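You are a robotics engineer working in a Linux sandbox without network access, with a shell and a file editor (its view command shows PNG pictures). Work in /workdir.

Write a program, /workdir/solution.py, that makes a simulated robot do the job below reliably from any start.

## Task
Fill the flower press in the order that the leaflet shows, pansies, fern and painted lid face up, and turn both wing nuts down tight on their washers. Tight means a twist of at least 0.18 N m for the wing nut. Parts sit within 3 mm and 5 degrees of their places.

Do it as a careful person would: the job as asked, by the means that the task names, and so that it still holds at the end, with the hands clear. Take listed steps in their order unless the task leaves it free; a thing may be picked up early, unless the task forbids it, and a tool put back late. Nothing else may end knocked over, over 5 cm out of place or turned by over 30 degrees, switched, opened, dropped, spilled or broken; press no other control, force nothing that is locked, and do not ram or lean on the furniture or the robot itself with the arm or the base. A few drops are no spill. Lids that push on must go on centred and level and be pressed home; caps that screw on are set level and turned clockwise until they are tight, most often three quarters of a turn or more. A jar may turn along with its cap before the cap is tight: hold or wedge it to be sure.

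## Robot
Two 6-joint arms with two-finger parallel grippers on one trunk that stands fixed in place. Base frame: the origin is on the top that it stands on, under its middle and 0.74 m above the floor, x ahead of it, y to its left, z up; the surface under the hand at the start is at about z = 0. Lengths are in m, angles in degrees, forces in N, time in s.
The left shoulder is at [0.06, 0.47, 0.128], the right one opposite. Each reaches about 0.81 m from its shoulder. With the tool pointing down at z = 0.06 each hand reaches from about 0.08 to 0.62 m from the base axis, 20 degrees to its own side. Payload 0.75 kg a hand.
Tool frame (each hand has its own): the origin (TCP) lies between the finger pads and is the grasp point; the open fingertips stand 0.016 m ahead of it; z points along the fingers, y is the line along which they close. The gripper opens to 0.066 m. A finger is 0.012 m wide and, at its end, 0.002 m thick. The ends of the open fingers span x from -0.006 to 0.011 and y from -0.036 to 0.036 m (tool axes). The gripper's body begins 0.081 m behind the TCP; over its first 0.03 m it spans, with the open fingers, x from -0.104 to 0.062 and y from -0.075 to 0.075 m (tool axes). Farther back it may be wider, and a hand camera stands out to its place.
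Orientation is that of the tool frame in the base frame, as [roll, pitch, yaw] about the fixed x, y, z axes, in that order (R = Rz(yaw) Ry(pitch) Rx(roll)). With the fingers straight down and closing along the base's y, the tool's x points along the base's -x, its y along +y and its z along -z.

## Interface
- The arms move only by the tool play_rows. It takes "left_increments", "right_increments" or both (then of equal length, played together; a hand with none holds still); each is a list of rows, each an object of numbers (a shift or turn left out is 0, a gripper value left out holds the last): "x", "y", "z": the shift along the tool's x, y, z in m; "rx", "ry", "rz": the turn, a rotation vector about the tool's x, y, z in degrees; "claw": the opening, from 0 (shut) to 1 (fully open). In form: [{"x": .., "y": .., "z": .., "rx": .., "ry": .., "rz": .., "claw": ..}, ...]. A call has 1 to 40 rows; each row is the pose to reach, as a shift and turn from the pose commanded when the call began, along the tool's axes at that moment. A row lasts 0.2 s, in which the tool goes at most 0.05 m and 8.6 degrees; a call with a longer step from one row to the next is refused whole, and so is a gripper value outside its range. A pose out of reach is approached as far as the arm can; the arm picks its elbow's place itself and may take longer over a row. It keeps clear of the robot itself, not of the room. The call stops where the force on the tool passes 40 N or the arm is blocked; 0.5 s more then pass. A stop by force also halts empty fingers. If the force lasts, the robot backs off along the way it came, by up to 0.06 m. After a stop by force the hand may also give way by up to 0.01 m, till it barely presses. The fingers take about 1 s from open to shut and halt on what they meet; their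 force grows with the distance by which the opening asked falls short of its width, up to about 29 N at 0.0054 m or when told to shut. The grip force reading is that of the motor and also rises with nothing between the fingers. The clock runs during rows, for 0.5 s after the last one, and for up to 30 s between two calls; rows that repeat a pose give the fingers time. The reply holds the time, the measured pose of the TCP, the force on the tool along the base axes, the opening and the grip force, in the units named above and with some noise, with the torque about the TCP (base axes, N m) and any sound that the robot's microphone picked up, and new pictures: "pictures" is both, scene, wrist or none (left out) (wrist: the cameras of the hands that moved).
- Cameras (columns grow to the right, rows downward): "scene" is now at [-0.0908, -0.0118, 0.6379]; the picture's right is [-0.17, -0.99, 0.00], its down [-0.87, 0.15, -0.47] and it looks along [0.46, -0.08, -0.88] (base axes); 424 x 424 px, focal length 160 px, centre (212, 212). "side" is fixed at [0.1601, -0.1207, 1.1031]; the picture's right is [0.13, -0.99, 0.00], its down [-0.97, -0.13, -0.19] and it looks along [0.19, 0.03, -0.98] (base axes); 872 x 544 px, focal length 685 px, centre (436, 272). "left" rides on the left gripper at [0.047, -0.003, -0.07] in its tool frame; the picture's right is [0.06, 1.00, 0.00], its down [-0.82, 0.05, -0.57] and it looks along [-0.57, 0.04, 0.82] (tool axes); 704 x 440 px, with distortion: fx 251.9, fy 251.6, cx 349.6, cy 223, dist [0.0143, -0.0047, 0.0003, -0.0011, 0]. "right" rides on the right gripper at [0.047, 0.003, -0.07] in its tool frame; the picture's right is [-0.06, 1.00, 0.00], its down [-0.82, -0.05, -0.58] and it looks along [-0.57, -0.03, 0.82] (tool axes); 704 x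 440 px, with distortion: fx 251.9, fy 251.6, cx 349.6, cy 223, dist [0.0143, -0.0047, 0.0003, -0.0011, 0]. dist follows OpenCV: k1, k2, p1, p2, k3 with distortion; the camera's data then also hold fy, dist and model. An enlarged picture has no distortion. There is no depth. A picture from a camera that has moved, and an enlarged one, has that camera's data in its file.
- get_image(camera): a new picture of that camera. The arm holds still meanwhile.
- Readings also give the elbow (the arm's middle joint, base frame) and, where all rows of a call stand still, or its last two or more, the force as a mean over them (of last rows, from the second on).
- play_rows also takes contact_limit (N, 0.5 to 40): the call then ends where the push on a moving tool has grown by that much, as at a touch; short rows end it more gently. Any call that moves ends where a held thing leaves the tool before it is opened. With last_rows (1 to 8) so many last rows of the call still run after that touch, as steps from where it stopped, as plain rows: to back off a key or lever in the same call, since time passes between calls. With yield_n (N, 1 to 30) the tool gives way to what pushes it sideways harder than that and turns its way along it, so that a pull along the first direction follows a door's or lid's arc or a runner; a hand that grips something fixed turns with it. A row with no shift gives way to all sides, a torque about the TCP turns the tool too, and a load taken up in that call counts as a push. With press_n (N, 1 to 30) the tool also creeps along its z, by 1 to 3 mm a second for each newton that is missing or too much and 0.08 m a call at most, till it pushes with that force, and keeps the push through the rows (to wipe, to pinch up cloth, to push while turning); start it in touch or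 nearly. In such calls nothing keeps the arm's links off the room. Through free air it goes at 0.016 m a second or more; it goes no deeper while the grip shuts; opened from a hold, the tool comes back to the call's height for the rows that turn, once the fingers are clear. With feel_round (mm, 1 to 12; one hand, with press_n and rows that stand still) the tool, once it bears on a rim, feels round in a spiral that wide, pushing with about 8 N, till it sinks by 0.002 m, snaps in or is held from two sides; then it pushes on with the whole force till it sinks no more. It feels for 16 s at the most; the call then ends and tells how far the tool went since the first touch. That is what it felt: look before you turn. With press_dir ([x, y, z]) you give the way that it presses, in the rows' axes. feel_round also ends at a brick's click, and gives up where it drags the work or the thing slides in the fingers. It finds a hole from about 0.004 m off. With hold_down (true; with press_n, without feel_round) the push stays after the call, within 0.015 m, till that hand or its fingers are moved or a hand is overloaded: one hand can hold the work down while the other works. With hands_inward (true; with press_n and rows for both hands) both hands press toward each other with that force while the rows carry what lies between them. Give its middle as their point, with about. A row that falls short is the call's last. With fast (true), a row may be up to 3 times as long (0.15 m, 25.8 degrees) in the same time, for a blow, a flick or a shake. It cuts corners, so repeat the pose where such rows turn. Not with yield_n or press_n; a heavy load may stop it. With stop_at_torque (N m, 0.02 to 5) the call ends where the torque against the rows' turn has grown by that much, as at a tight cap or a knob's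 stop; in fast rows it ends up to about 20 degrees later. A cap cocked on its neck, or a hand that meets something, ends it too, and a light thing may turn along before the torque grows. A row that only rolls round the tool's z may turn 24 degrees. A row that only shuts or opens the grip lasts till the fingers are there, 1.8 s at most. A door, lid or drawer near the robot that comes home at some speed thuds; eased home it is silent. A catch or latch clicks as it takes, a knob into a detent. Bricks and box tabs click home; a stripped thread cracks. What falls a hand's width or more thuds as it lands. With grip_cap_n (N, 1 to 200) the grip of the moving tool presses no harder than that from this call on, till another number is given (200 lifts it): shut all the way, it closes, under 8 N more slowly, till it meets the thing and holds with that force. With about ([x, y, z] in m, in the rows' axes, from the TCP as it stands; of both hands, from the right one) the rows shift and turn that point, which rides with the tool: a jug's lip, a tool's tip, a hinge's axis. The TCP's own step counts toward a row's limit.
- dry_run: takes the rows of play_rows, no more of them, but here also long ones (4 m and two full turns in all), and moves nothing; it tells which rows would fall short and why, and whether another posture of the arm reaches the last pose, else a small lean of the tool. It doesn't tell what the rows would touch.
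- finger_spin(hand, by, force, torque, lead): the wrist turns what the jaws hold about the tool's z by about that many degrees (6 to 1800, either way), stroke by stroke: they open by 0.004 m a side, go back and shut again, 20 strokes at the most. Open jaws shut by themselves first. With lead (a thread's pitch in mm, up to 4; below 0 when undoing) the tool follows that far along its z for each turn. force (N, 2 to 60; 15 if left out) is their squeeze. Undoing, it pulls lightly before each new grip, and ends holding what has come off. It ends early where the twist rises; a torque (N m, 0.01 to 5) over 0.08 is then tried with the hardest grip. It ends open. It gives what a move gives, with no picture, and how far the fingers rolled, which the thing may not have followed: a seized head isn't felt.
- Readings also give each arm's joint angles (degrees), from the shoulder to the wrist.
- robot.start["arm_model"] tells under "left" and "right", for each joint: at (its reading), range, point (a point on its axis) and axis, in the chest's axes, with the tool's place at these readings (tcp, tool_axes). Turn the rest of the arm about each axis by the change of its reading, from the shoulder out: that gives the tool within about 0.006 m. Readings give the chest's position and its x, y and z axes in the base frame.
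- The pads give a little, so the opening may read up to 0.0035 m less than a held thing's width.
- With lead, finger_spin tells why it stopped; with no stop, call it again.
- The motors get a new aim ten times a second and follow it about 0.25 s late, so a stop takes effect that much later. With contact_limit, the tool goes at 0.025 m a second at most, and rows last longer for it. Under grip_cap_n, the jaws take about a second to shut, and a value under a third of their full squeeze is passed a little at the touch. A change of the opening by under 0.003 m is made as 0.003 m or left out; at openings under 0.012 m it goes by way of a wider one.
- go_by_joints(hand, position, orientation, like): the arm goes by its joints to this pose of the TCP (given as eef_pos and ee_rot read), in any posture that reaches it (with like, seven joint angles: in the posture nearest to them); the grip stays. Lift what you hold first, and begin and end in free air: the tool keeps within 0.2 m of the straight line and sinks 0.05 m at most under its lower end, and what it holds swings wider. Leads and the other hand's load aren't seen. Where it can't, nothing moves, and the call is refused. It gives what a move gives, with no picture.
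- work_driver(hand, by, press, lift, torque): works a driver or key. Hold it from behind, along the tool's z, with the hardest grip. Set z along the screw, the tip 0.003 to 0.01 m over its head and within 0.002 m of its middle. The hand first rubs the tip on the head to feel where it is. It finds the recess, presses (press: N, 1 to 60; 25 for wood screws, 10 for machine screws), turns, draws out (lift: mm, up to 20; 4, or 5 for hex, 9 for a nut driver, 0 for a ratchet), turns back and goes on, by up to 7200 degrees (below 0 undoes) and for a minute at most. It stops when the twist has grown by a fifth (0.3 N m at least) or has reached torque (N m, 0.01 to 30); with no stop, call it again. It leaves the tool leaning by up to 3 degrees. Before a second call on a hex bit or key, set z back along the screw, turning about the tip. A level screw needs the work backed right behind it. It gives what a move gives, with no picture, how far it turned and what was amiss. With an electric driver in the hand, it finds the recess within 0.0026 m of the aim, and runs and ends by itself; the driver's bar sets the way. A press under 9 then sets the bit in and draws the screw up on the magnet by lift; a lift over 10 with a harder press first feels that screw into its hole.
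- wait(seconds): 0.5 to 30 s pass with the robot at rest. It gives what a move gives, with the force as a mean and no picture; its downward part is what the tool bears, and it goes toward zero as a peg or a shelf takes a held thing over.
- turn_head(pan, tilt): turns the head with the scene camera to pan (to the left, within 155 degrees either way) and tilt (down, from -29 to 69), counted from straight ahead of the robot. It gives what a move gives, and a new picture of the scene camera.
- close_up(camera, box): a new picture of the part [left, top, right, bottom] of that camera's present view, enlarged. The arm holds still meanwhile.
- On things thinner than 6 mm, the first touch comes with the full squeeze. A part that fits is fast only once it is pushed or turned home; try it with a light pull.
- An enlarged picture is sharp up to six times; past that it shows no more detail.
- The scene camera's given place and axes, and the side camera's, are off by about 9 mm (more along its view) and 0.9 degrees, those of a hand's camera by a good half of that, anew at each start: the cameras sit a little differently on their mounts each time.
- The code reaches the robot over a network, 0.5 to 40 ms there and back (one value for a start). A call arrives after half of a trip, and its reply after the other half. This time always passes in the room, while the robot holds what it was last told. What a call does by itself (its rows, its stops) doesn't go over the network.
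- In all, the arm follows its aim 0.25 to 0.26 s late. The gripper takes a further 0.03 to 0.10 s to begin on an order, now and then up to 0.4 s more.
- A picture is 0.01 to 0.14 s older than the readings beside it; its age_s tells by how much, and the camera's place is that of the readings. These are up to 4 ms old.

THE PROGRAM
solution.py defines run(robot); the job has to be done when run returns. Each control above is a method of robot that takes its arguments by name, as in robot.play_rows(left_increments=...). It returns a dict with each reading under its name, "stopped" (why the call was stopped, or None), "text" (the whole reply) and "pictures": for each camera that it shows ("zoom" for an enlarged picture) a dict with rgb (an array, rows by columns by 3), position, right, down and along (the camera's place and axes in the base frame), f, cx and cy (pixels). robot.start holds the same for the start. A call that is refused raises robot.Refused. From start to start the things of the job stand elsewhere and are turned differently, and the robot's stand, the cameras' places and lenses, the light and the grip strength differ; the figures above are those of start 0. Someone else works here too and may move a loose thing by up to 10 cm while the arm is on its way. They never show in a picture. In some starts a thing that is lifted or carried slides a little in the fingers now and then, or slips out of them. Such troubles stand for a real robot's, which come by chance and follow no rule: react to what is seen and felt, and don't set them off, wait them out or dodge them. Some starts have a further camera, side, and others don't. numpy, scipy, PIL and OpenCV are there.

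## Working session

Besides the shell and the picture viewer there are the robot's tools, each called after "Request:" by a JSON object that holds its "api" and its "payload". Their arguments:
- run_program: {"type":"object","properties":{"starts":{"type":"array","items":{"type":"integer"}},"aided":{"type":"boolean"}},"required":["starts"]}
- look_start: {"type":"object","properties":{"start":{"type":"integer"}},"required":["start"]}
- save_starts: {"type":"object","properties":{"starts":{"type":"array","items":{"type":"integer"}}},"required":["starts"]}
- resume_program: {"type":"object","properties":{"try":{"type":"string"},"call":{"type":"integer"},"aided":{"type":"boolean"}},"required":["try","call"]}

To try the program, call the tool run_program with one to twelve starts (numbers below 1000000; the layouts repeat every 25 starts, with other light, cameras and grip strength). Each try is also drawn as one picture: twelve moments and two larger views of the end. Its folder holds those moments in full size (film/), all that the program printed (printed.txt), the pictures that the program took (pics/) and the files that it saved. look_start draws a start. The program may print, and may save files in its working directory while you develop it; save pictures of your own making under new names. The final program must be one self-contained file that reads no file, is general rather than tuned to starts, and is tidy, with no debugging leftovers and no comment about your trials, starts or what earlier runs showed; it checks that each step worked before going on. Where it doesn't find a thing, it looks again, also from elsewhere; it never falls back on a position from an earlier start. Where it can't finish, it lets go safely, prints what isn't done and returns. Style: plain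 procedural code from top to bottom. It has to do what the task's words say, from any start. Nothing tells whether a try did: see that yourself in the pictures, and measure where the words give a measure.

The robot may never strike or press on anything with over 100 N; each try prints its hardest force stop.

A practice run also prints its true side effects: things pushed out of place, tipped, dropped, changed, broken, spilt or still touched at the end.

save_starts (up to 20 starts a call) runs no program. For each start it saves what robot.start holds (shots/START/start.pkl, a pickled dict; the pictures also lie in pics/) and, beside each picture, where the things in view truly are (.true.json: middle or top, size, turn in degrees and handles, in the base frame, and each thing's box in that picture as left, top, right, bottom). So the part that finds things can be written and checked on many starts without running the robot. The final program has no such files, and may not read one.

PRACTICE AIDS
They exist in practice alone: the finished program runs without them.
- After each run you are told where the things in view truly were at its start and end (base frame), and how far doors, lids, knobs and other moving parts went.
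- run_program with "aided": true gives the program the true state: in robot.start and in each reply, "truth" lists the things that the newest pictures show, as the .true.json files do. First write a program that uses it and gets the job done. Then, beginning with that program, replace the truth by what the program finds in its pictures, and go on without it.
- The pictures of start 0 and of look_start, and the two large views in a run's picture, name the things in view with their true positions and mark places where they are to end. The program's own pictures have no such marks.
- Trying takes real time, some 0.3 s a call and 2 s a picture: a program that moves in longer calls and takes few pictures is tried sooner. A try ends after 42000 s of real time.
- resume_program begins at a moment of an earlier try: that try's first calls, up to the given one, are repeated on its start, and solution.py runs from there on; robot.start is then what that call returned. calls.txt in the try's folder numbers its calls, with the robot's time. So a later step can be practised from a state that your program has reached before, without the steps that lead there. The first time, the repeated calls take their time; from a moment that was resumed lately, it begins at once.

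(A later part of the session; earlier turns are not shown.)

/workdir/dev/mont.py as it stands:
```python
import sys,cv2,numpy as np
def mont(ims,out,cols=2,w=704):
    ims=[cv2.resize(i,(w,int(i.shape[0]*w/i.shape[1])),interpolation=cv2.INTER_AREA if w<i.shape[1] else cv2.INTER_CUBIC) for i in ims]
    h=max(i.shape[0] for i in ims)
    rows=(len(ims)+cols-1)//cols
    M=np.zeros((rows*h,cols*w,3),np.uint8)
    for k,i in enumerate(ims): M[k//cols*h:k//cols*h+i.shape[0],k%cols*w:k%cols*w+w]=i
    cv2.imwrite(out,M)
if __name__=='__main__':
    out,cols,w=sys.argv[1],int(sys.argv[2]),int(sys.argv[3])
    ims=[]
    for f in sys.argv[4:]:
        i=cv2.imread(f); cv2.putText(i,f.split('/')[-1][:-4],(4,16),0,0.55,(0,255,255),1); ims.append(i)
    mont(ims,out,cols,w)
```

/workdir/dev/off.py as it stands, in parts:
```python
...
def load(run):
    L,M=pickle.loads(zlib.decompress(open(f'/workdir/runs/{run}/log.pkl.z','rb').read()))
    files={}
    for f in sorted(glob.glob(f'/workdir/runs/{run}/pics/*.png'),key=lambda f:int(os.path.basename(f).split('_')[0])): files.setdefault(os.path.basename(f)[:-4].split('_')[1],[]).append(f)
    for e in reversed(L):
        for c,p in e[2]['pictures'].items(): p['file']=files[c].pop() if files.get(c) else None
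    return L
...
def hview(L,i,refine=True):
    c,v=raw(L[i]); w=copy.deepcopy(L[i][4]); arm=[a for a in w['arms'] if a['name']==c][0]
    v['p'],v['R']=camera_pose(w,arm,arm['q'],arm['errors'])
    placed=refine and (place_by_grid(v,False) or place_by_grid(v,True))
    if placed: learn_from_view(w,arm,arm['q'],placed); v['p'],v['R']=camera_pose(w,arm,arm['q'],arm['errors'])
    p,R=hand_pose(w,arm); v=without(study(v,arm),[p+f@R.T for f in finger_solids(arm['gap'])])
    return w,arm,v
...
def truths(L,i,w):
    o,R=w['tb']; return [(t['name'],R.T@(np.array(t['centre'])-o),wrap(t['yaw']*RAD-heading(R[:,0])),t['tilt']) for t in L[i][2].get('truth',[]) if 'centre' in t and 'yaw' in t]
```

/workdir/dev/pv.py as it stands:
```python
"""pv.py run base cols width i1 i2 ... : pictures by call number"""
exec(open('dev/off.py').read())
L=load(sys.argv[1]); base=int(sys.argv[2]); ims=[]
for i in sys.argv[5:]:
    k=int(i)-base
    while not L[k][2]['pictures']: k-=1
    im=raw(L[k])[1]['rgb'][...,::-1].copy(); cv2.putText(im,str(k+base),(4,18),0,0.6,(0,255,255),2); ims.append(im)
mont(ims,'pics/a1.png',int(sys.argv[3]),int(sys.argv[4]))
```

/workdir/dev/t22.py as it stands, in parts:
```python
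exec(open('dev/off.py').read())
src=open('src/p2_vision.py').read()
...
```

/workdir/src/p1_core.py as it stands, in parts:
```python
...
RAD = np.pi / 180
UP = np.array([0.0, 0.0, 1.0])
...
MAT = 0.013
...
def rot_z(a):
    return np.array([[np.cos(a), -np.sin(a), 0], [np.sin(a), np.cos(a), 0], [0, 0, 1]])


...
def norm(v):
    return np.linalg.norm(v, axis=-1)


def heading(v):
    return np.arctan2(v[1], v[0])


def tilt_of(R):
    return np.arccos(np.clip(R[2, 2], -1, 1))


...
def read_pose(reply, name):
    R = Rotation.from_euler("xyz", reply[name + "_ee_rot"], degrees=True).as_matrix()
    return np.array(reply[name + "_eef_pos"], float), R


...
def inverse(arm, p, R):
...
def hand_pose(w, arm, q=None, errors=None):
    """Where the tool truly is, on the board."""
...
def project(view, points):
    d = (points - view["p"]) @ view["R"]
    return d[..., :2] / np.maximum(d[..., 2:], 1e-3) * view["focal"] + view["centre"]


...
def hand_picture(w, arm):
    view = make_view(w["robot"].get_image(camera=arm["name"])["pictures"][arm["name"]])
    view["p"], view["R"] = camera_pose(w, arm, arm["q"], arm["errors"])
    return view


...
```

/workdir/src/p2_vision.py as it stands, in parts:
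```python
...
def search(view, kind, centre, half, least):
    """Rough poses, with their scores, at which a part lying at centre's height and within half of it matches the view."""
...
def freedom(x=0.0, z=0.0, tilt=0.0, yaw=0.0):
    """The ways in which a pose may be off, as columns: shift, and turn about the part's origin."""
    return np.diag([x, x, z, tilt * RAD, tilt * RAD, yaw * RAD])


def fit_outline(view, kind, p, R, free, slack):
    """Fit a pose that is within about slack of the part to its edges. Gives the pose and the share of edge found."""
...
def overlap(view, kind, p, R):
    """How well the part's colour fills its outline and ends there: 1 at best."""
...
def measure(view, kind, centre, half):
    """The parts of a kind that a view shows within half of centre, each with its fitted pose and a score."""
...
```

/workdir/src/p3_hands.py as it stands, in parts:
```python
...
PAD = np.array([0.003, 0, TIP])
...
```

```bash
cd /workdir && grep -n -A12 -E 'STOPPED|SETBACK' runs/027_start9/dbg.txt | cut -d- -f2- | cut -c1-200 | sed -n 1,95p; sed -n '/^\[509/,/^\[578/p' runs/027_start4/dbg.txt | cut -c1-200
```

```text
5:[50] STOPPED ['play', 'set_fingers', 'take', 'shift_part', 'ready_a_nut'] stopped in row 1 (right hand): the held thing left the tool; the commanded pose is now the
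[50] gripped r p[-122.1 -330.9   31.8] yaw28.3 z[21.9 11.8] gap9.3 gf6.3 F[0.1 1.1 4.6] T[-0.01, 0.28, 0.02]
7:[50] SETBACK the fingers shut to 9 mm, not on the nut
[60] press ['0.82'] [ 6.9 -1.6 13. ] 17.9 | [ 5.9  0.2 50. ] y-162 t0
[60] nuts [('0.88', array([-151.5,  -73.6]), 90), ('0.73', array([-107.8, -336.2]), 90)]
[64] closer nut 0.84 [-106.7 -333.4   19.9] tilt 90 roll -20 | [-106.4 -333.4   20. ] y-36 t90
[69] closer nut 0.89 [-106.6 -333.6   19.8] tilt 90 roll -20 | [-106.4 -333.4   20. ] y-36 t90
[72] gripped r p[-110.8 -341.8   29.1] yaw-126.9 z[10.7 14.4] gap33.9 gf16.1 F[ 0.3 -1.7  9.4] T[-0.06, 0.12, 0.11]
[75] first 0.83
[75] hold 0.83 moved 1.2 [15.2 -0.8 15.1] z [-54.4   2.9] at [-100.6 -325.9   49. ] tilt [-31.8 -47.6] | [-106.5 -334.4   49. ] y-32 t90
15:[80] STOPPED ['play', 'drive', 'step_joints', 'move', 'lower'] stopped in row 6 (right hand): the held thing left the tool; the commanded pose is now the
16:[80] SETBACK the right arm was stopped: stopped in row 6 (right hand): the held thing left the tool; the commanded pose is now the measured one
[90] press ['0.82'] [ 9.2 -1.9 13. ] 18.0 | [ 5.9  0.2 50. ] y-162 t0
[90] nuts [('0.88', array([-151.5,  -73.6]), 90), ('0.79', array([-130.9, -201.1]), 0)]
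[94] closer nut 0.87 [-150.6  -71.    19.8] tilt 91 roll 22 | [-151.1  -70.8   20. ] y37 t90
[100] closer nut 0.88 [-150.3  -70.8   19.8] tilt 90 roll 17 | [-151.1  -70.8   20. ] y37 t90
[104] gripped r p[-141.9  -77.5   28.8] yaw-54.9 z[-10.4  14.8] gap33.6 gf12.9 F[1.7 0.1 9.7] T[-0.27, 0.22, 0.14]
22:[105] STOPPED ['play', 'drive', 'step_joints', 'rise', 'shift_part'] stopped in row 4 (right hand): the held thing left the tool; the commanded pose is now the
23:[105] SETBACK the right arm was stopped: stopped in row 4 (right hand): the held thing left the tool; the commanded pose is now the measured one
[115] press ['0.82'] [ 6.9 -1.6 13. ] 17.9 | [ 5.9  0.2 50. ] y-162 t0
[115] nuts [('0.90', array([-151.4,  -60.6]), 90), ('0.80', array([-130.9, -201.1]), 0)]
[119] closer nut 0.89 [-150.6  -58.2   19.8] tilt 90 roll -22 | [-150.9  -58.8   20. ] y80 t90
[125] closer nut 0.93 [-150.9  -58.5   19.8] tilt 90 roll -18 | [-150.9  -58.8   20. ] y80 t90
[132] gripped r p[-138.4  -60.    28.9] yaw-9.2 z[-17.2   2.9] gap33.9 gf16.0 F[-0.3 -3.9 11. ] T[-0.2, 0.01, 0.07]
29:[133] STOPPED ['play', 'drive', 'step_joints', 'rise', 'shift_part'] stopped in row 4 (right hand): the held thing left the tool; the commanded pose is now the
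30:[133] SETBACK the right arm was stopped: stopped in row 4 (right hand): the held thing left the tool; the commanded pose is now the measured one
[143] press ['0.81'] [ 9.3 -1.8 13. ] 18.0 | [ 5.9  0.2 50. ] y-162 t0
[143] nuts [('0.84', array([-147.,  -65.]), 115), ('0.79', array([-130.9, -201. ]), 0)]
[147] closer nut 0.77 [-146.1  -62.8   19. ] tilt 115 roll 6 | [-147.   -62.8   19. ] y93 t118
[152] closer nut 0.83 [-146.4  -62.7   18.8] tilt 116 roll 5 | [-147.   -62.8   19. ] y93 t118
[158] gripped r p[-134.7  -61.4   28.9] yaw4.8 z[-17.8  -1.5] gap34.8 gf16.1 F[-1.2 -3.7  6. ] T[-0.04, -0.1, -0.04]
[161] first 0.91
[161] hold 0.91 moved 1.1 [18.2  0.  11.7] z [-56.7   0.9] at [-155.3  -61.9   50.4] tilt [51.  5.] | [-146.9  -61.8   46. ] y94 t118
[165] down r p[-131.4  245.6   40.1] yaw100.3 z[-7.8 43.3] gap34.8 gf15.7 F[1.7 3.1 2.9] T[-0.19, 0.1, 0.23]
[168] MARK next: put on layer 1 (card) t=331 cpu=55
[172] press ['0.82'] [ 9.3 -1.9 13. ] 18.0 | [ 5.9  0.2 50. ] y-162 t0
[172] nuts [('0.85', array([-133.9,  260.1]), 115), ('0.78', array([-130.9, -201. ]), 0)]
[176] closer nut 0.79 [-134.   260.7   18.9] tilt 115 roll -6 | [-133.8  260.    19. ] y-172 t118
-
148:[470] SETBACK the hand's camera does not show the press where it was
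[478] down l p[-14.  323.9  37.2] yaw-0.4 z[1.1 0.6] gap53.4 gf12.9 F[ 0.9 -1.4  4.1] T[0.13, 0.19, 0.0]
[487] press ['0.98'] [-142.6   24.6   13. ] 89.3 | [-146.8   25.2   50. ] y-90 t0
[487] located card [('0.94', array([ 22.3, 325.4])), ('0.79', array([  23.8, -414.6])), ('0.70', array([ 22.3, 227.3]))]
[491] closer card 0.99 [ 19.6 324.2  23. ] tilt 0 roll 0 | [ 20.1 324.   23. ] y-180 t0
[497] closer card 0.99 [ 19.7 323.9  23. ] tilt 0 roll 0 | [ 20.1 324.   23. ] y-180 t0
[500] gripped l p[-12.1 324.6  33.5] yaw-0.1 z[-0.1 -0. ] gap53.4 gf12.5 F[-1.6  0.5  4.3] T[-0.1, 0.04, -0.03]
[505] first 1.00
[505] hold 1.00 moved 2.5 [-32.4  -0.   12.8] z [0.6 0.1] at [-96.1  44.1  95.3] tilt [0.3 0.5] | [-96.6  44.5  97. ] y89 t0
[505] body 0.26 [-143.    24.7   13. ] 89.1 | [-146.8   25.2   50. ] y-90 t0
[505] studs 0.57 [-144.3   24.3   13. ] 88.1
[513] over l p[-143.3   55.8  106.9] yaw-91.7 z[-0.2  0.5] gap53.4 gf11.9 F[  4.  -10.8   0.2] T[0.03, 0.1, -0.02] [-144.3   23.6   93.9] -91.8
[515] slid l p[-143.7   55.2   93. ] yaw-91.7 z[0.  0.3] gap53.4 gf12.0 F[ 0.2 -0.9  7.7] T[0.33, 0.08, 0.0] [-144.7   22.9   80.1] -91.8
-
175:[535] SETBACK the hand's camera does not show the press where it was
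[543] down l p[-15.2 322.8  39. ] yaw-0.2 z[11.9  0.4] gap53.4 gf11.9 F[1.5 0.  4.9] T[0.13, 0.19, 0.04]
[552] press ['0.98'] [-148.5   25.    13. ] 88.2 | [-149.8   26.2   50. ] y-92 t0
[552] located card [('0.93', array([ 22.5, 324.5])), ('0.79', array([  23.8, -414.5])), ('0.70', array([ 20.4, 226.4]))]
[556] closer card 0.99 [ 19.9 323.2  23. ] tilt 0 roll 0 | [ 20.1 323.   23. ] y-180 t0
[561] closer card 0.99 [ 19.9 323.   23. ] tilt 0 roll 0 | [ 20.1 323.   23. ] y-180 t0
[564] gripped l p[-11.4 323.7  33.7] yaw0.2 z[-0.2  0. ] gap53.4 gf11.9 F[-2.3  2.5  1.9] T[-0.22, -0.29, -0.03]
[569] first 0.99
[569] hold 0.99 moved 1.6 [-31.   -0.3  12.9] z [ 0.7 -0.1] at [-101.1   43.7   94.2] tilt [0.1 0.2] | [-101.6   43.6   96. ] y87 t0
[569] body 0.80 [-148.9   27.1   13. ] 87.9 | [-149.8   26.2   50. ] y-92 t0
[569] studs 0.84 [-149.7   26.8   13. ] 88.0
[573] over l p[-148.9   58.   104.3] yaw-91.4 z[-0.1  0.7] gap53.4 gf11.6 F[-1.2  0.3 -5.3] T[-0.17, -0.01, 0.08] [-150.    27.1   91. ] -91.9
[574] slid l p[-148.1   58.5   91.8] yaw-91.5 z[-0.1  0.7] gap53.4 gf12.3 F[-1.2  0.   2.9] T[0.14, 0.02, 0.03] [-149.3   27.6   78.5] -92.0
-
202:[607] SETBACK the hand's camera does not show the press where it was
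[615] down l p[ 53.8 220.2  40.9] yaw169.0 z[-0.3  8.4] gap53.4 gf12.8 F[ 1.5 -1.6  3.9] T[0.19, 0.14, -0.01]
[625] press ['0.99'] [-144.4   27.8   13. ] 87.6 | [-149.8   27.2   50. ] y-92 t0
[625] located fern [('0.97', array([ 24.5, 229.1]))]
[630] closer fern 0.98 [ 22.4 229.2  23. ] tilt 0 roll 0 | [ 22.8 229.   23. ] y168 t0
[635] closer fern 0.98 [ 22.3 228.9  23. ] tilt 0 roll 0 | [ 22.8 229.   23. ] y168 t0
[638] gripped l p[ 54.2 227.3  33.6] yaw169.1 z[-0.4  0.3] gap53.4 gf12.5 F[-1.6  2.8  4.3] T[-0.05, -0.15, 0.08]
[643] first 0.99
[643] hold 0.99 moved 3.8 [-31.9   1.   13.2] z [-0.3 -0.2] at [-95.6  46.3  93.7] tilt [-0.  -0.4] | [-95.5  46.5  95. ] y-91 t1
[643] body 0.30 [-143.9   26.3   13. ] 87.1 | [-149.8   27.2   50. ] y-92 t0
[643] studs 0.31 [-144.3   26.    13. ] 86.7
213:[643] SETBACK the hand's camera does not show the press where it was
[650] down l p[ 53.1 220.4  36.9] yaw166.4 z[-0.2  0.3] gap53.4 gf12.6 F[ 1.9 -1.7  3.5] T[0.15, 0.16, -0.02]
[660] press ['0.99'] [-144.7   27.5   13. ] 87.4 | [-149.8   27.2   50. ] y-92 t0
[660] located fern [('0.98', array([ 24.2, 226.6]))]
[664] closer fern 0.92 [ 22.5 227.3  23. ] tilt 0 roll 0 | [ 22.8 226.   23. ] y168 t10
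[670] closer fern 0.98 [ 22.4 226.8  22.3] tilt 9 roll -9 | [ 22.8 226.   23. ] y168 t10
[673] gripped l p[ 53.3 216.8  33.4] yaw167.8 z[0.2 8.7] gap53.4 gf11.6 F[ 4.  -4.4  8.9] T[0.06, 0.19, 0.02]
[678] first 0.99
[678] hold 0.99 moved 1.4 [-31.7  -0.3  14.4] z [0.2 0.1] at [-96.4  43.2  96.6] tilt [0.2 0.3] | [-96.6  42.5  98. ] y-94 t0
[678] body 0.24 [-144.4   26.8   13. ] 87.6 | [-149.8   27.2   50. ] y-92 t0
[678] studs 0.27 [-145.1   26.3   13. ] 87.4
224:[678] SETBACK the hand's camera does not show the press where it was
[685] down l p[ 54.8 214.7  41.3] yaw168.5 z[-0.4  9. ] gap53.4 gf11.8 F[0.6 0.8 3.1] T[0.13, 0.21, 0.02]
[695] press ['0.99'] [-144.4   27.8   13. ] 87.6 | [-149.8   27.2   50. ] y-92 t0
[695] located fern [('0.98', array([ 23.8, 222.3]))]
[699] closer fern 0.93 [ 24.  223.7  23. ] tilt 0 roll 0 | [ 23.8 223.   22. ] y168 t9
[705] closer fern 0.98 [ 23.9 223.4  21.8] tilt 9 roll -8 | [ 23.8 223.   22. ] y168 t9
[509] press ['0.94'] [-146.   110.9   13. ] 90.1 | [-145.7  113.2   50. ] y-90 t0
[509] located nut [('0.80', array([-131.4,  330.6])), ('0.79', array([-131.4, -108.8]))]
[513] closer nut 0.58 [-129.2  329.8   22.9] tilt 0 roll 0 | [-130.8  330.1   23. ] y68 t0
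[519] closer nut 0.82 [-130.9  330.7   22.9] tilt 0 roll 0 | [-130.8  330.1   23. ] y68 t0
[522] gripped l p[-130.9  328.7   34. ] yaw158.2 z[ 0.  -0.3] gap34.0 gf12.7 F[-1.2  0.3  1.5] T[-0.22, -0.1, 0.04]
[527] first 0.64
[527] hold 0.64 moved 1.6 [-1.1 -0.6 20.7] z [0.2 0.1] at [-146.8  161.1   95.3] tilt [0.1 0.1] | [-147.1  161.3  106. ] y-180 t4
[527] body 0.99 [-144.   112.3   13. ] 89.9 | [-145.7  113.2   50. ] y-90 t0
[527] studs 0.31 [-144.   112.4   13. ] 89.9
[527] SETBACK the hand's camera does not show the press where it was
[534] down l p[-130.   328.9   33.7] yaw155.6 z[ 0.2 -0.3] gap34.0 gf12.8 F[ 1.  -3.6  5.9] T[0.3, 0.15, -0.03]
[544] press ['0.94'] [-146.   110.8   13. ] 90.0 | [-145.7  113.2   50. ] y-90 t0
[544] located nut [('0.78', array([-130.6,  330.8])), ('0.77', array([-131.3, -108.7]))]
[548] SETBACK the hand's camera does not show the nut where it was seen before
[557] press ['0.93'] [-146.  111.   13.] 90.2 | [-145.7  113.2   50. ] y-90 t0
[557] located nut [('0.79', array([-131.3, -108.7])), ('0.63', array([-130.6,  330.7]))]
[561] closer nut 0.58 [-128.5  329.6   22.9] tilt 0 roll 0 | [-129.8  331.    23. ] y66 t0
[567] closer nut 0.82 [-130.1  330.8   22.9] tilt 0 roll 0 | [-129.8  331.    23. ] y66 t0
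[573] gripped l p[-130.2  330.5   32.3] yaw155.7 z[-0.3  0. ] gap33.2 gf13.6 F[ 0.5 -1.4  2.7] T[0.03, -0.1, -0.04]
[578] first 0.71
```

```bash
cd /workdir && python3 dev/pv.py 027_start4 0 3 500 527 548 646 859 869 906
```

```text
(no output)
```

View /workdir/pics/a1.png

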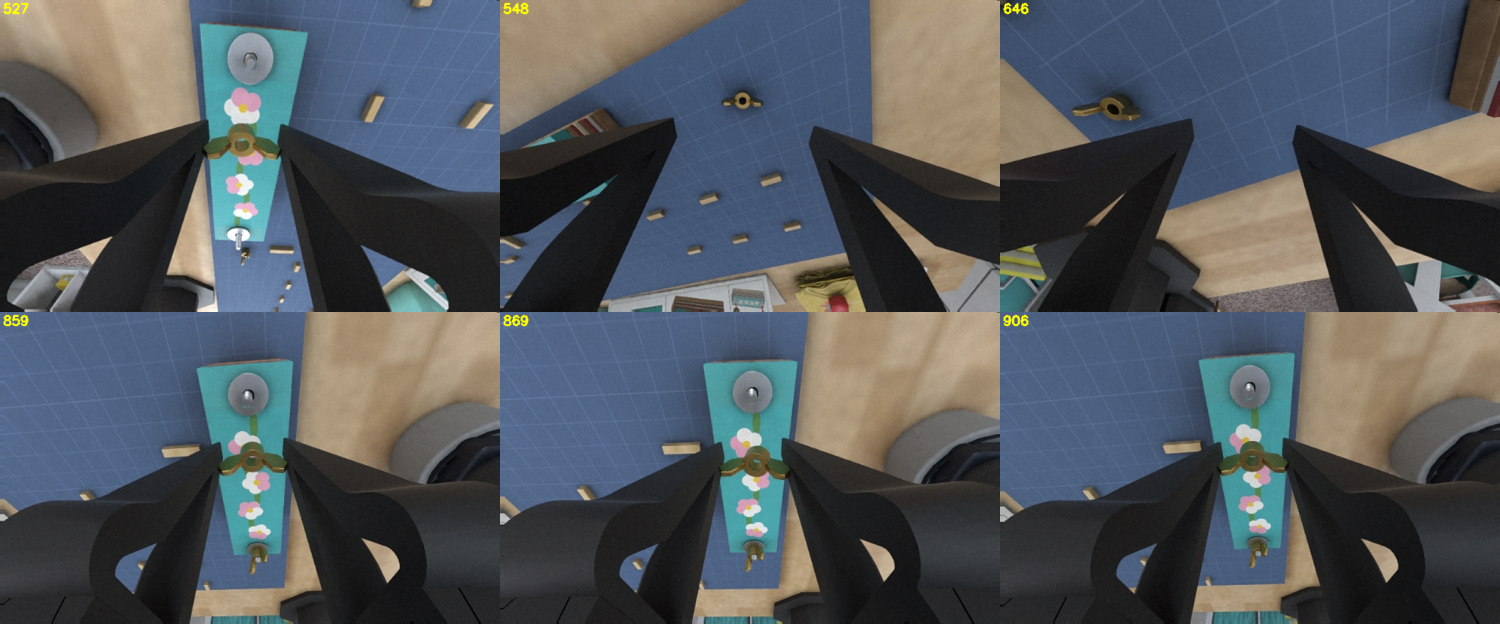

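```bash
cd /workdir && cat > dev/t23.py <<'E'
exec(open('dev/off.py').read())
ims=[]
for run,i in (('027_start0',49),('027_start0',77),('027_start9',75),('027_start4',49),('027_start4',77),('027_start9',161)):
    L=load(run)
    while not (L[i][2]['pictures'] and L[i][0]=='get_image'): i+=1
    w,arm,v=hview(L,i)
    p,R=hand_pose(w,arm); u=project(v,p+R@PAD).astype(int)
    im=cv2.resize(v['rgb'][u[1]-75:u[1]+45,u[0]-80:u[0]+80,::-1],None,fx=3,fy=3,interpolation=cv2.INTER_CUBIC)
    im=(255*(im/255.)**0.6).astype(np.uint8)
    cv2.putText(im,'%s %d'%(run,i),(4,18),0,0.6,(0,255,255),2); ims.append(im)
mont(ims,'pics/a1.png',3,480)
L=load('027_start4')
for i in (513,548,640,646):
    while not L[i][2]['pictures']: i-=1
    w,arm,v=hview(L,i)
    hp=hand_pose(w,arm)[0]
    n,c,yaw,_=min([t for t in truths(L,i,w) if 'wing' in t[0]],key=lambda t:norm(t[1]-hp))
    S=search(v,'nut',np.r_[c[:2],MAT],0.06 if i!=646 else 0.012,0.3)
    print(i,'hand',hp*1000,'true',c*1000,yaw/RAD+90,[('%.2f'%s,p[:2]*1000,round(tilt_of(R)/RAD),round(heading(R[:,1])/RAD)) for s,p,R in S[:6]])
    p,R,sh=fit_outline(v,'nut',c-0.010*UP,rot_z(yaw+np.pi/2),freedom(0.002,0.002,0.3,5),0.003); print('   from truth %.2f %.2f'%(sh,overlap(v,'nut',p,R)),p*1000)
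    print('   ',[('%.2f'%t['score'],t['p']*1000,round(tilt_of(t['R'])/RAD),round(heading(t['R'][:,1])/RAD)) for t in measure(v,'nut',np.r_[c[:2],MAT],0.06 if i!=646 else 0.012)])
E
python3 dev/t23.py; grep -h -E 'closer nut|gripped|STOPPED|  down' runs/027_start4/dbg.txt | head -8 | cut -c1-150; sed -n '/^\[859/,/^\[869/p' runs/027_start4/dbg.txt | cut -c1-190;  sed -n '/^\[585/,/^\[615/p' runs/027_start9/dbg.txt | cut -c1-190
```

```text
513 hand [-133.1  333.2  115. ] true [-130.8  330.1   23. ] 158.23248325879297 [('0.66', array([-129.8,  330.1]), 0, -105), ('0.62', array([-129.8,  331.1]), 0, -120), ('0.48', array([-134.8,  335.1]), 115, 60), ('0.48', array([-136.8,  331.1]), 115, 75), ('0.47', array([-129.8,  330.1]), 0, 150), ('0.46', array([-129.8,  330.1]), 0, 165)]
   from truth 0.81 0.70 [-130.8  330.7   12.9]
    [('0.58', array([-129.1,  329.8,   13. ]), 0, -104)]
548 hand [-133.4  334.4  115.9] true [-129.8  331.    23. ] 156.23248325879297 [('0.67', array([-128.8,  331. ]), 0, -120), ('0.61', array([-128.8,  330. ]), 0, -105), ('0.48', array([-135.8,  331. ]), 115, 75), ('0.48', array([-134.8,  334. ]), 115, 60), ('0.47', array([-128.8,  330. ]), 0, 150), ('0.46', array([-128.8,  330. ]), 0, 165)]
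   from truth 0.84 0.69 [-129.9  330.7   12.8]
    [('0.56', array([-128.4,  329.8,   13. ]), 0, -123)]
640 hand [-131.7  332.3  116.1] true [-129.9  329.    23. ] 154.23248325879297 [('0.67', array([-128.9,  329. ]), 0, -120), ('0.57', array([-128.9,  328. ]), 0, -105), ('0.48', array([-133.9,  333. ]), 115, 60), ('0.47', array([-135.9,  329. ]), 115, 75), ('0.47', array([-128.9,  329. ]), 0, 150), ('0.44', array([-128.9,  330. ]), 0, -135)]
   from truth 0.77 0.69 [-129.5  329.4   12.9]
    [('0.74', array([-129.4,  329.4,   13. ]), 1, -116)]
646 hand [-128.3  328.6   64.3] true [-92.9 397.5  23. ] 151.23248325879297 [('0.75', array([-93.9, 399.5]), 0, -120), ('0.65', array([-92.9, 390.5]), 115, -150), ('0.63', array([-92.9, 390.5]), 90, -150), ('0.62', array([-94.9, 398.5]), 0, -135), ('0.62', array([-92.9, 390.5]), 90, -150), ('0.62', array([-94.9, 397.5]), 0, 105)]
   from truth 0.93 0.82 [-92.9 398.3  12.7]
    [('0.88', array([-93. , 398.1,  13. ]), 1, -118)]
[38] closer nut 0.90 [-159.7    1.9   19.9] tilt 90 roll -2 | [-160.2    2.4   20. ] y1 t90
[44] closer nut 0.95 [-159.7    2.2   19.9] tilt 90 roll -4 | [-160.2    2.4   20. ] y1 t90
[47] gripped r p[-159.3   -7.2   29.1] yaw-89.9 z[-0.1 18. ] gap34.0 gf13.0 F[-1.8 -1.1  6.3] T[0.04, -0.09, 0.04]
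[66] closer nut 0.82 [-145.2  136.1   19.8] tilt 90 roll -21 | [-145.4  136.2   20. ] y19 t90
[71] closer nut 0.91 [-145.3  136.    19.7] tilt 91 roll -18 | [-145.4  136.2   20. ] y19 t90
[75] gripped l p[-141.8  125.3   29.3] yaw-70.1 z[-6.  16.5] gap34.0 gf13.7 F[ 1.  -2.4  7.1] T[0.23, -0.03, 0.02]
[102] gripped r p[ 93.3 -17.9  32.8] yaw123.6 z[ 0.1 -0.2] gap53.6 gf22.6 F[ 7.7  6.9 12.6] T[-0.34, 0.5, -0.15]
[126] gripped l p[-10.2 155.   33.9] yaw-0.1 z[0.2 0. ] gap53.2 gf13.3 F[ 2.2 -1.7  5.5] T[0.19, 0.19, 0.03]
[859] first 0.85
[859] hold 0.85 moved 1.0 [-1.4 -0.  20.1] z [ 0.3 -0. ] at [-145.5   60.1   93.7] tilt [0.1 0.1] | [-145.5   59.2  104. ] y-1 t0
[859] body 0.92 [-142.8  114.    13. ] 89.3 | [-143.7  114.2   50. ] y-91 t0
[859] studs 0.80 [-143.1  113.1   13. ] 89.1
[861] over r p[-144.3   32.   113.1] yaw88.7 z[ 0.2 -0.3] gap33.4 gf13.3 F[ 4.  11.7 -0.1] T[0.22, -0.02, 0.01] [-144.2   33.3   92.9] 89.0
[862] slid r p[-141.4   32.6   99.9] yaw88.4 z[ 0.5 -0.3] gap31.8 gf12.1 F[0.7 1.8 4.3] T[-0.27, 0.06, -0.02] [-141.2   33.9   79.8] 88.7
[864] first 0.50
[864] hold 0.57 moved 5.0 [-4.9 -0.  22.9] z [ 0.9 -0. ] at [-141.2   37.4   76.8] tilt [-0.6 -0.7] | [-142.8   33.2   94. ] y-1 t9
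[869] first 0.40
```

View /workdir/pics/a1.png

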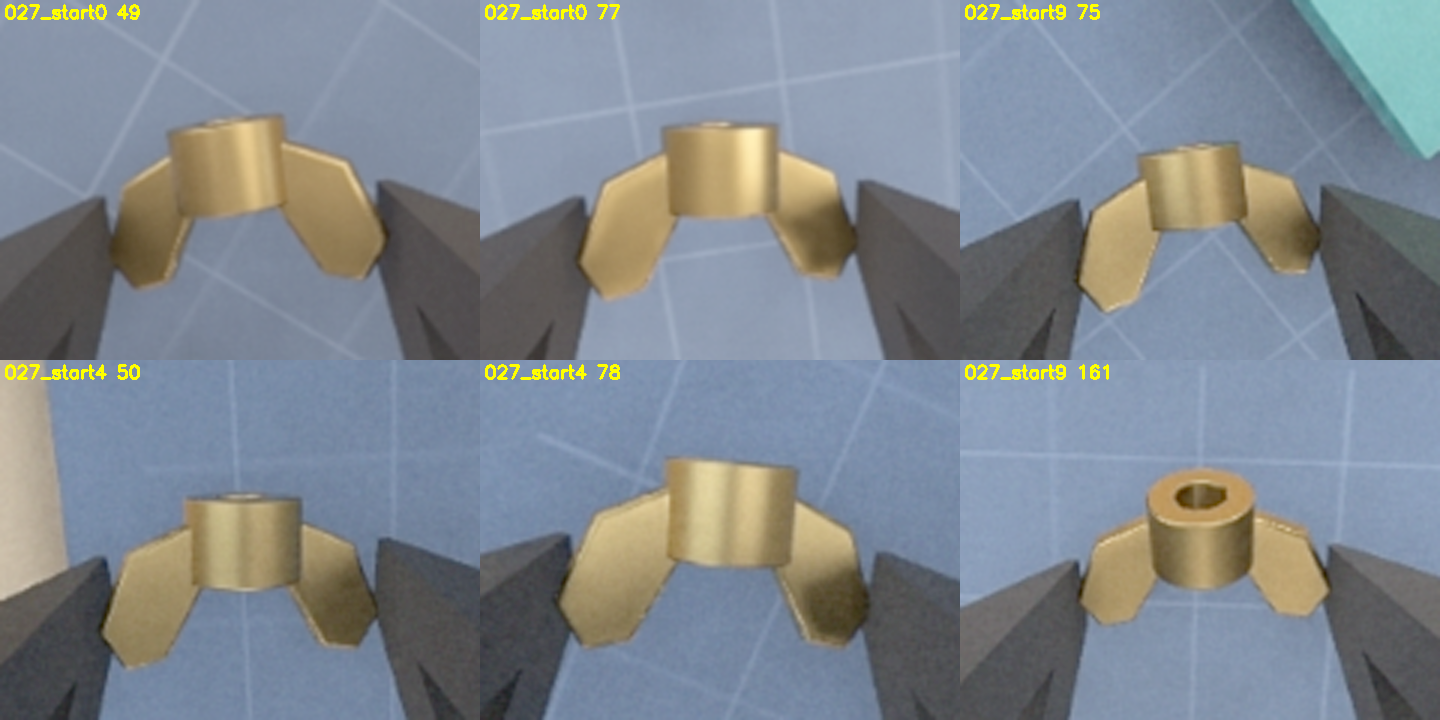

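```bash
cd /workdir && cat > dev/t24.py <<'E'
exec(open('dev/off.py').read())
import re
for run in sys.argv[1:]:
    L=load(run); T=open(f'runs/{run}/dbg.txt').read().split('\n')
    w=next(e[4] for e in reversed(L) if e[4]); 
    for a,b in zip(T,T[1:]):
        if ' over ' in a and ' slid ' in b:
            i,j=[int(re.match(r'\[(\d+)',x).group(1)) for x in (a,b)]
            n=dict(l='left',r='right')[a.split()[2]]; arm=[x for x in w['arms'] if x['name']==n][0]
            (p0,R0),(p1,R1)=read_pose(L[i][2],n),read_pose(L[j][2],n)
            q0,q1=inverse(arm,p0,R0),inverse(arm,p1,R1); d=rot_z(q0[0]).T@(p1-p0)
            print(run,i,n[0],'rad/tan/z',d*1000,'dq',np.round((q1-q0)/RAD,2).tolist(),'gap %.0f'%(L[i][2][n+'_finger_gap']*1000), 'rows', [len(L[k][1][n+'_increments']) for k in range(i+1,j+1)])
E
python3 dev/t24.py 027_start4 027_start9
python3 - <<'E'
exec(open('/workdir/dev/off.py').read())
L=load('027_start4'); w=L[802][4]
for i in range(805,830):
    r=L[i][2]; T=truths(L,i,w); p=read_pose(r,'left')
    print(i,L[i][0],'rz',L[i][1].get('left_increments',[{}])[-1].get('rz'),'F',np.array(r['left_wrist_force']),'T',r['left_ft_torque'],'gap %.1f'%(r['left_finger_gap']*1000),'yaw %.1f'%r['left_ee_rot'][2],[(t[0][:4],t[1]*1000,round(t[2]/RAD)) for t in T if ('wing' in t[0] and t[1][2]>0.05) or 'press base' in t[0]])
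E
```

```text
027_start4 134 l rad/tan/z [ -0.3  -0.2 -11.1] dq [0.04, 0.42, 1.51, -0.16, -2.09, -0.25] gap 53 rows [6]
027_start4 175 r rad/tan/z [ -0.3   1.  -11.5] dq [0.12, 0.56, 1.38, -0.01, -1.93, 0.29] gap 53 rows [6]
027_start4 215 r rad/tan/z [  0.4  -0.1 -11.4] dq [-0.04, 0.5, 1.45, 0.06, -2.25, -0.08] gap 53 rows [6]
027_start4 250 l rad/tan/z [  0.8  -0.7 -11.6] dq [-0.07, 0.69, 1.17, -0.03, -1.95, -0.1] gap 53 rows [6]
027_start4 291 l rad/tan/z [  0.   -0.3 -13.1] dq [-0.05, 0.76, 1.37, 0.04, -2.04, 0.01] gap 53 rows [8, 4]
027_start4 331 l rad/tan/z [  0.6  -0.2 -10.7] dq [-0.01, 0.61, 1.14, -0.02, -1.84, -0.04] gap 53 rows [6]
027_start4 365 r rad/tan/z [ -0.3  -0.1 -13.5] dq [-0.02, 0.59, 1.71, 0.01, -2.4, -0.06] gap 53 rows [7]
027_start4 406 r rad/tan/z [  0.6  -0.  -14.1] dq [-0.11, 0.99, 1.19, 0.24, -2.02, -0.2] gap 53 rows [9]
027_start4 447 l rad/tan/z [  0.2  -0.1 -12.4] dq [-0.01, 0.83, 1.27, 0.0, -2.1, -0.02] gap 23 rows [6, 4]
027_start4 494 r rad/tan/z [ -0.2   0.2 -12.7] dq [0.08, 0.76, 1.44, -0.13, -2.24, 0.08] gap 23 rows [7]
027_start4 714 l rad/tan/z [ -0.7   0.1 -11.6] dq [-0.07, 0.67, 1.34, 0.19, -1.86, -0.15] gap 33 rows [8]
027_start4 861 r rad/tan/z [  1.6  -2.4 -13.2] dq [-0.2, 1.0, 1.2, -0.31, -2.38, 0.19] gap 33 rows [8]
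027_start4 910 r rad/tan/z [  0.9  -0.  -11.7] dq [-0.06, 0.65, 1.42, 0.09, -2.46, -0.1] gap 33 rows [8]
027_start9 339 l rad/tan/z [  0.6  -0.2 -13. ] dq [0.09, 0.61, 1.53, -0.28, -2.28, -0.19] gap 53 rows [9]
027_start9 355 l rad/tan/z [ -1.7   0.2 -14.3] dq [-0.03, 0.5, 2.03, 0.06, -2.44, 0.44] gap 53 rows [9]
027_start9 398 r rad/tan/z [ -1.1   1.3 -16. ] dq [-0.0, 0.98, 1.69, 0.46, -2.31, -0.1] gap 53 rows [9]
027_start9 438 r rad/tan/z [ -0.4   0.6 -14.4] dq [-0.0, 0.79, 1.64, 0.23, -2.36, -0.07] gap 53 rows [9]
027_start9 513 l rad/tan/z [  0.5  -0.5 -14. ] dq [-0.15, 0.5, 1.88, 0.18, -2.69, -0.17] gap 53 rows [9, 4]
027_start9 527 l rad/tan/z [ 1.6  0.2 -5.1] dq [0.05, 0.21, 0.77, -0.17, -1.59, 0.26] gap 53 rows [6]
027_start9 573 l rad/tan/z [ -0.1   0.9 -12.5] dq [0.07, 0.53, 1.56, 0.09, -2.13, 0.13] gap 53 rows [9]
805 play_rows rz -0.054924 F [ 0.7 -1.5  4.5] T [0.34, 0.03, 0.0] gap 50.2 yaw -148.8 [('flow', array([-142.7,  113.2,   50. ]), -91), ('wing', array([-142.7,  193.2,   83. ]), 32)]
806 play_rows rz -9.0 F [-1.7  3.9  1. ] T [0.03, -0.03, -0.03] gap 50.2 yaw -140.0 [('flow', array([-142.7,  113.2,   50. ]), -91), ('wing', array([-142.7,  193.2,   83. ]), 32)]
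807 play_rows rz 3.0 F [ 0.9 -2.2  3.4] T [0.27, 0.17, 0.08] gap 50.2 yaw -142.2 [('flow', array([-142.7,  113.2,   50. ]), -91), ('wing', array([-142.7,  193.2,   83. ]), 32)]
808 play_rows rz 3.0 F [ 0.8 -1.6  4.3] T [0.3, 0.18, 0.02] gap 50.2 yaw -145.2 [('flow', array([-142.7,  113.2,   50. ]), -91), ('wing', array([-142.7,  193.2,   83. ]), 32)]
809 play_rows rz 3.0 F [ 1.3 -2.5  4.9] T [0.27, 0.2, 0.04] gap 50.2 yaw -148.1 [('flow', array([-142.7,  113.2,   50. ]), -91), ('wing', array([-142.7,  193.2,   83. ]), 32)]
810 play_rows rz 0.0 F [ 0.6 -2.   5. ] T [0.14, 0.19, 0.0] gap 13.0 yaw -148.6 [('flow', array([-142.7,  113.2,   50. ]), -91), ('wing', array([-142.7,  193.2,   83. ]), 32)]
811 play_rows rz 10.0 F [-0.5 -2.1  4.7] T [0.29, 0.15, 0.09] gap 13.0 yaw -158.1 [('flow', array([-142.7,  113.2,   50. ]), -91), ('wing', array([-142.7,  193.2,   83. ]), 23)]
812 play_rows rz 10.0 F [ 1.2 -2.8  2.2] T [0.18, -0.06, 0.06] gap 13.0 yaw -168.0 [('flow', array([-142.7,  113.2,   50. ]), -91), ('wing', array([-142.7,  193.2,   83. ]), 13)]
813 play_rows rz 10.0 F [-0.5  2.4 -0.4] T [-0.36, -0.21, 0.12] gap 13.0 yaw -177.9 [('flow', array([-143.7,  113.2,   50. ]), -91), ('wing', array([-142.7,  193.2,   83. ]), 3)]
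814 play_rows rz 10.0 F [-1.1  0.   0.3] T [-0.08, 0.05, 0.19] gap 12.2 yaw 172.4 [('flow', array([-143.7,  114.2,   50. ]), -91), ('wing', array([-143.7,  194.2,   83. ]), -28)]
815 play_rows rz 10.0 F [ 0.4 -5.2  4.8] T [0.22, 0.17, 0.21] gap 12.4 yaw 162.6 [('flow', array([-143.7,  114.2,   50. ]), -91), ('wing', array([-143.7,  194.2,   83. ]), -37)]
816 play_rows rz 10.0 F [ 0.3 -5.1  4.9] T [0.19, 0.16, 0.23] gap 12.4 yaw 152.4 [('flow', array([-143.7,  114.2,   50. ]), -91), ('wing', array([-143.7,  194.2,   83. ]), -46)]
817 play_rows rz 10.0 F [ 0.6 -6.   5. ] T [0.21, 0.09, 0.2] gap 12.4 yaw 142.5 [('flow', array([-143.7,  114.2,   50. ]), -91), ('wing', array([-143.7,  194.2,   83. ]), -55)]
818 play_rows rz 10.0 F [ 0.4 -5.2  3.4] T [0.11, 0.08, 0.29] gap 12.4 yaw 132.4 [('flow', array([-143.7,  114.2,   50. ]), -91), ('wing', array([-143.7,  194.2,   83. ]), -64)]
819 play_rows rz 10.0 F [-1.2 -2.2  2.4] T [-0.18, -0.05, 0.21] gap 12.8 yaw 122.2 [('flow', array([-143.7,  114.2,   50. ]), -91), ('wing', array([-143.7,  194.2,   83. ]), -64)]
820 play_rows rz 10.0 F [-1.8 -3.5  4. ] T [-0.12, -0.05, 0.11] gap 13.0 yaw 111.9 [('flow', array([-143.7,  114.2,   50. ]), -91), ('wing', array([-143.7,  194.2,   83. ]), -64)]
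821 play_rows rz 10.0 F [-3.3  1.1  1.9] T [-0.31, -0.07, 0.05] gap 12.6 yaw 101.6 [('flow', array([-143.7,  114.2,   50. ]), -91), ('wing', array([-143.7,  194.2,   83. ]), -64)]
822 play_rows rz 10.0 F [-3.7 -0.1  1.4] T [-0.21, -0.03, 0.1] gap 12.2 yaw 91.8 [('flow', array([-143.7,  114.2,   50. ]), -91), ('wing', array([-143.7,  194.2,   83. ]), -64)]
823 play_rows rz 10.0 F [-5.5  5.1  0.1] T [-0.36, -0.16, 0.22] gap 12.4 yaw 82.2 [('flow', array([-143.7,  114.2,   50. ]), -91), ('wing', array([-142.7,  194.2,   83. ]), -69)]
824 play_rows rz 10.0 F [-6.   5.6 -1. ] T [-0.36, -0.13, 0.26] gap 12.4 yaw 72.3 [('flow', array([-143.7,  114.2,   50. ]), -91), ('wing', array([-142.7,  194.2,   83. ]), -78)]
825 play_rows rz 10.0 F [-5.7  6.1  0.5] T [-0.36, -0.22, 0.24] gap 12.6 yaw 62.1 [('flow', array([-143.7,  114.2,   50. ]), -91), ('wing', array([-142.7,  194.2,   83. ]), -86)]
826 play_rows rz 10.0 F [-5.4  4.8 -0.4] T [-0.4, -0.2, 0.26] gap 12.6 yaw 52.2 [('flow', array([-143.7,  114.2,   50. ]), -91), ('wing', array([-141.7,  194.2,   83. ]), -95)]
827 play_rows rz 10.0 F [-3.2  1.2  2.2] T [-0.21, 0.07, 0.34] gap 12.8 yaw 42.9 [('flow', array([-143.7,  114.2,   50. ]), -91), ('wing', array([-141.7,  194.2,   83. ]), -103)]
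828 play_rows rz 10.0 F [ 0.5 -7.5 10.7] T [0.36, 0.19, 0.36] gap 12.8 yaw 32.9 [('flow', array([-142.7,  114.2,   50. ]), -91), ('wing', array([-141.7,  194.2,   83. ]), -112)]
829 play_rows rz 10.0 F [-0.6 -7.3 10.1] T [0.3, 0.18, 0.36] gap 12.8 yaw 23.0 [('flow', array([-142.7,  114.2,   50. ]), -91), ('wing', array([-141.7,  194.2,   83. ]), -122)]
```

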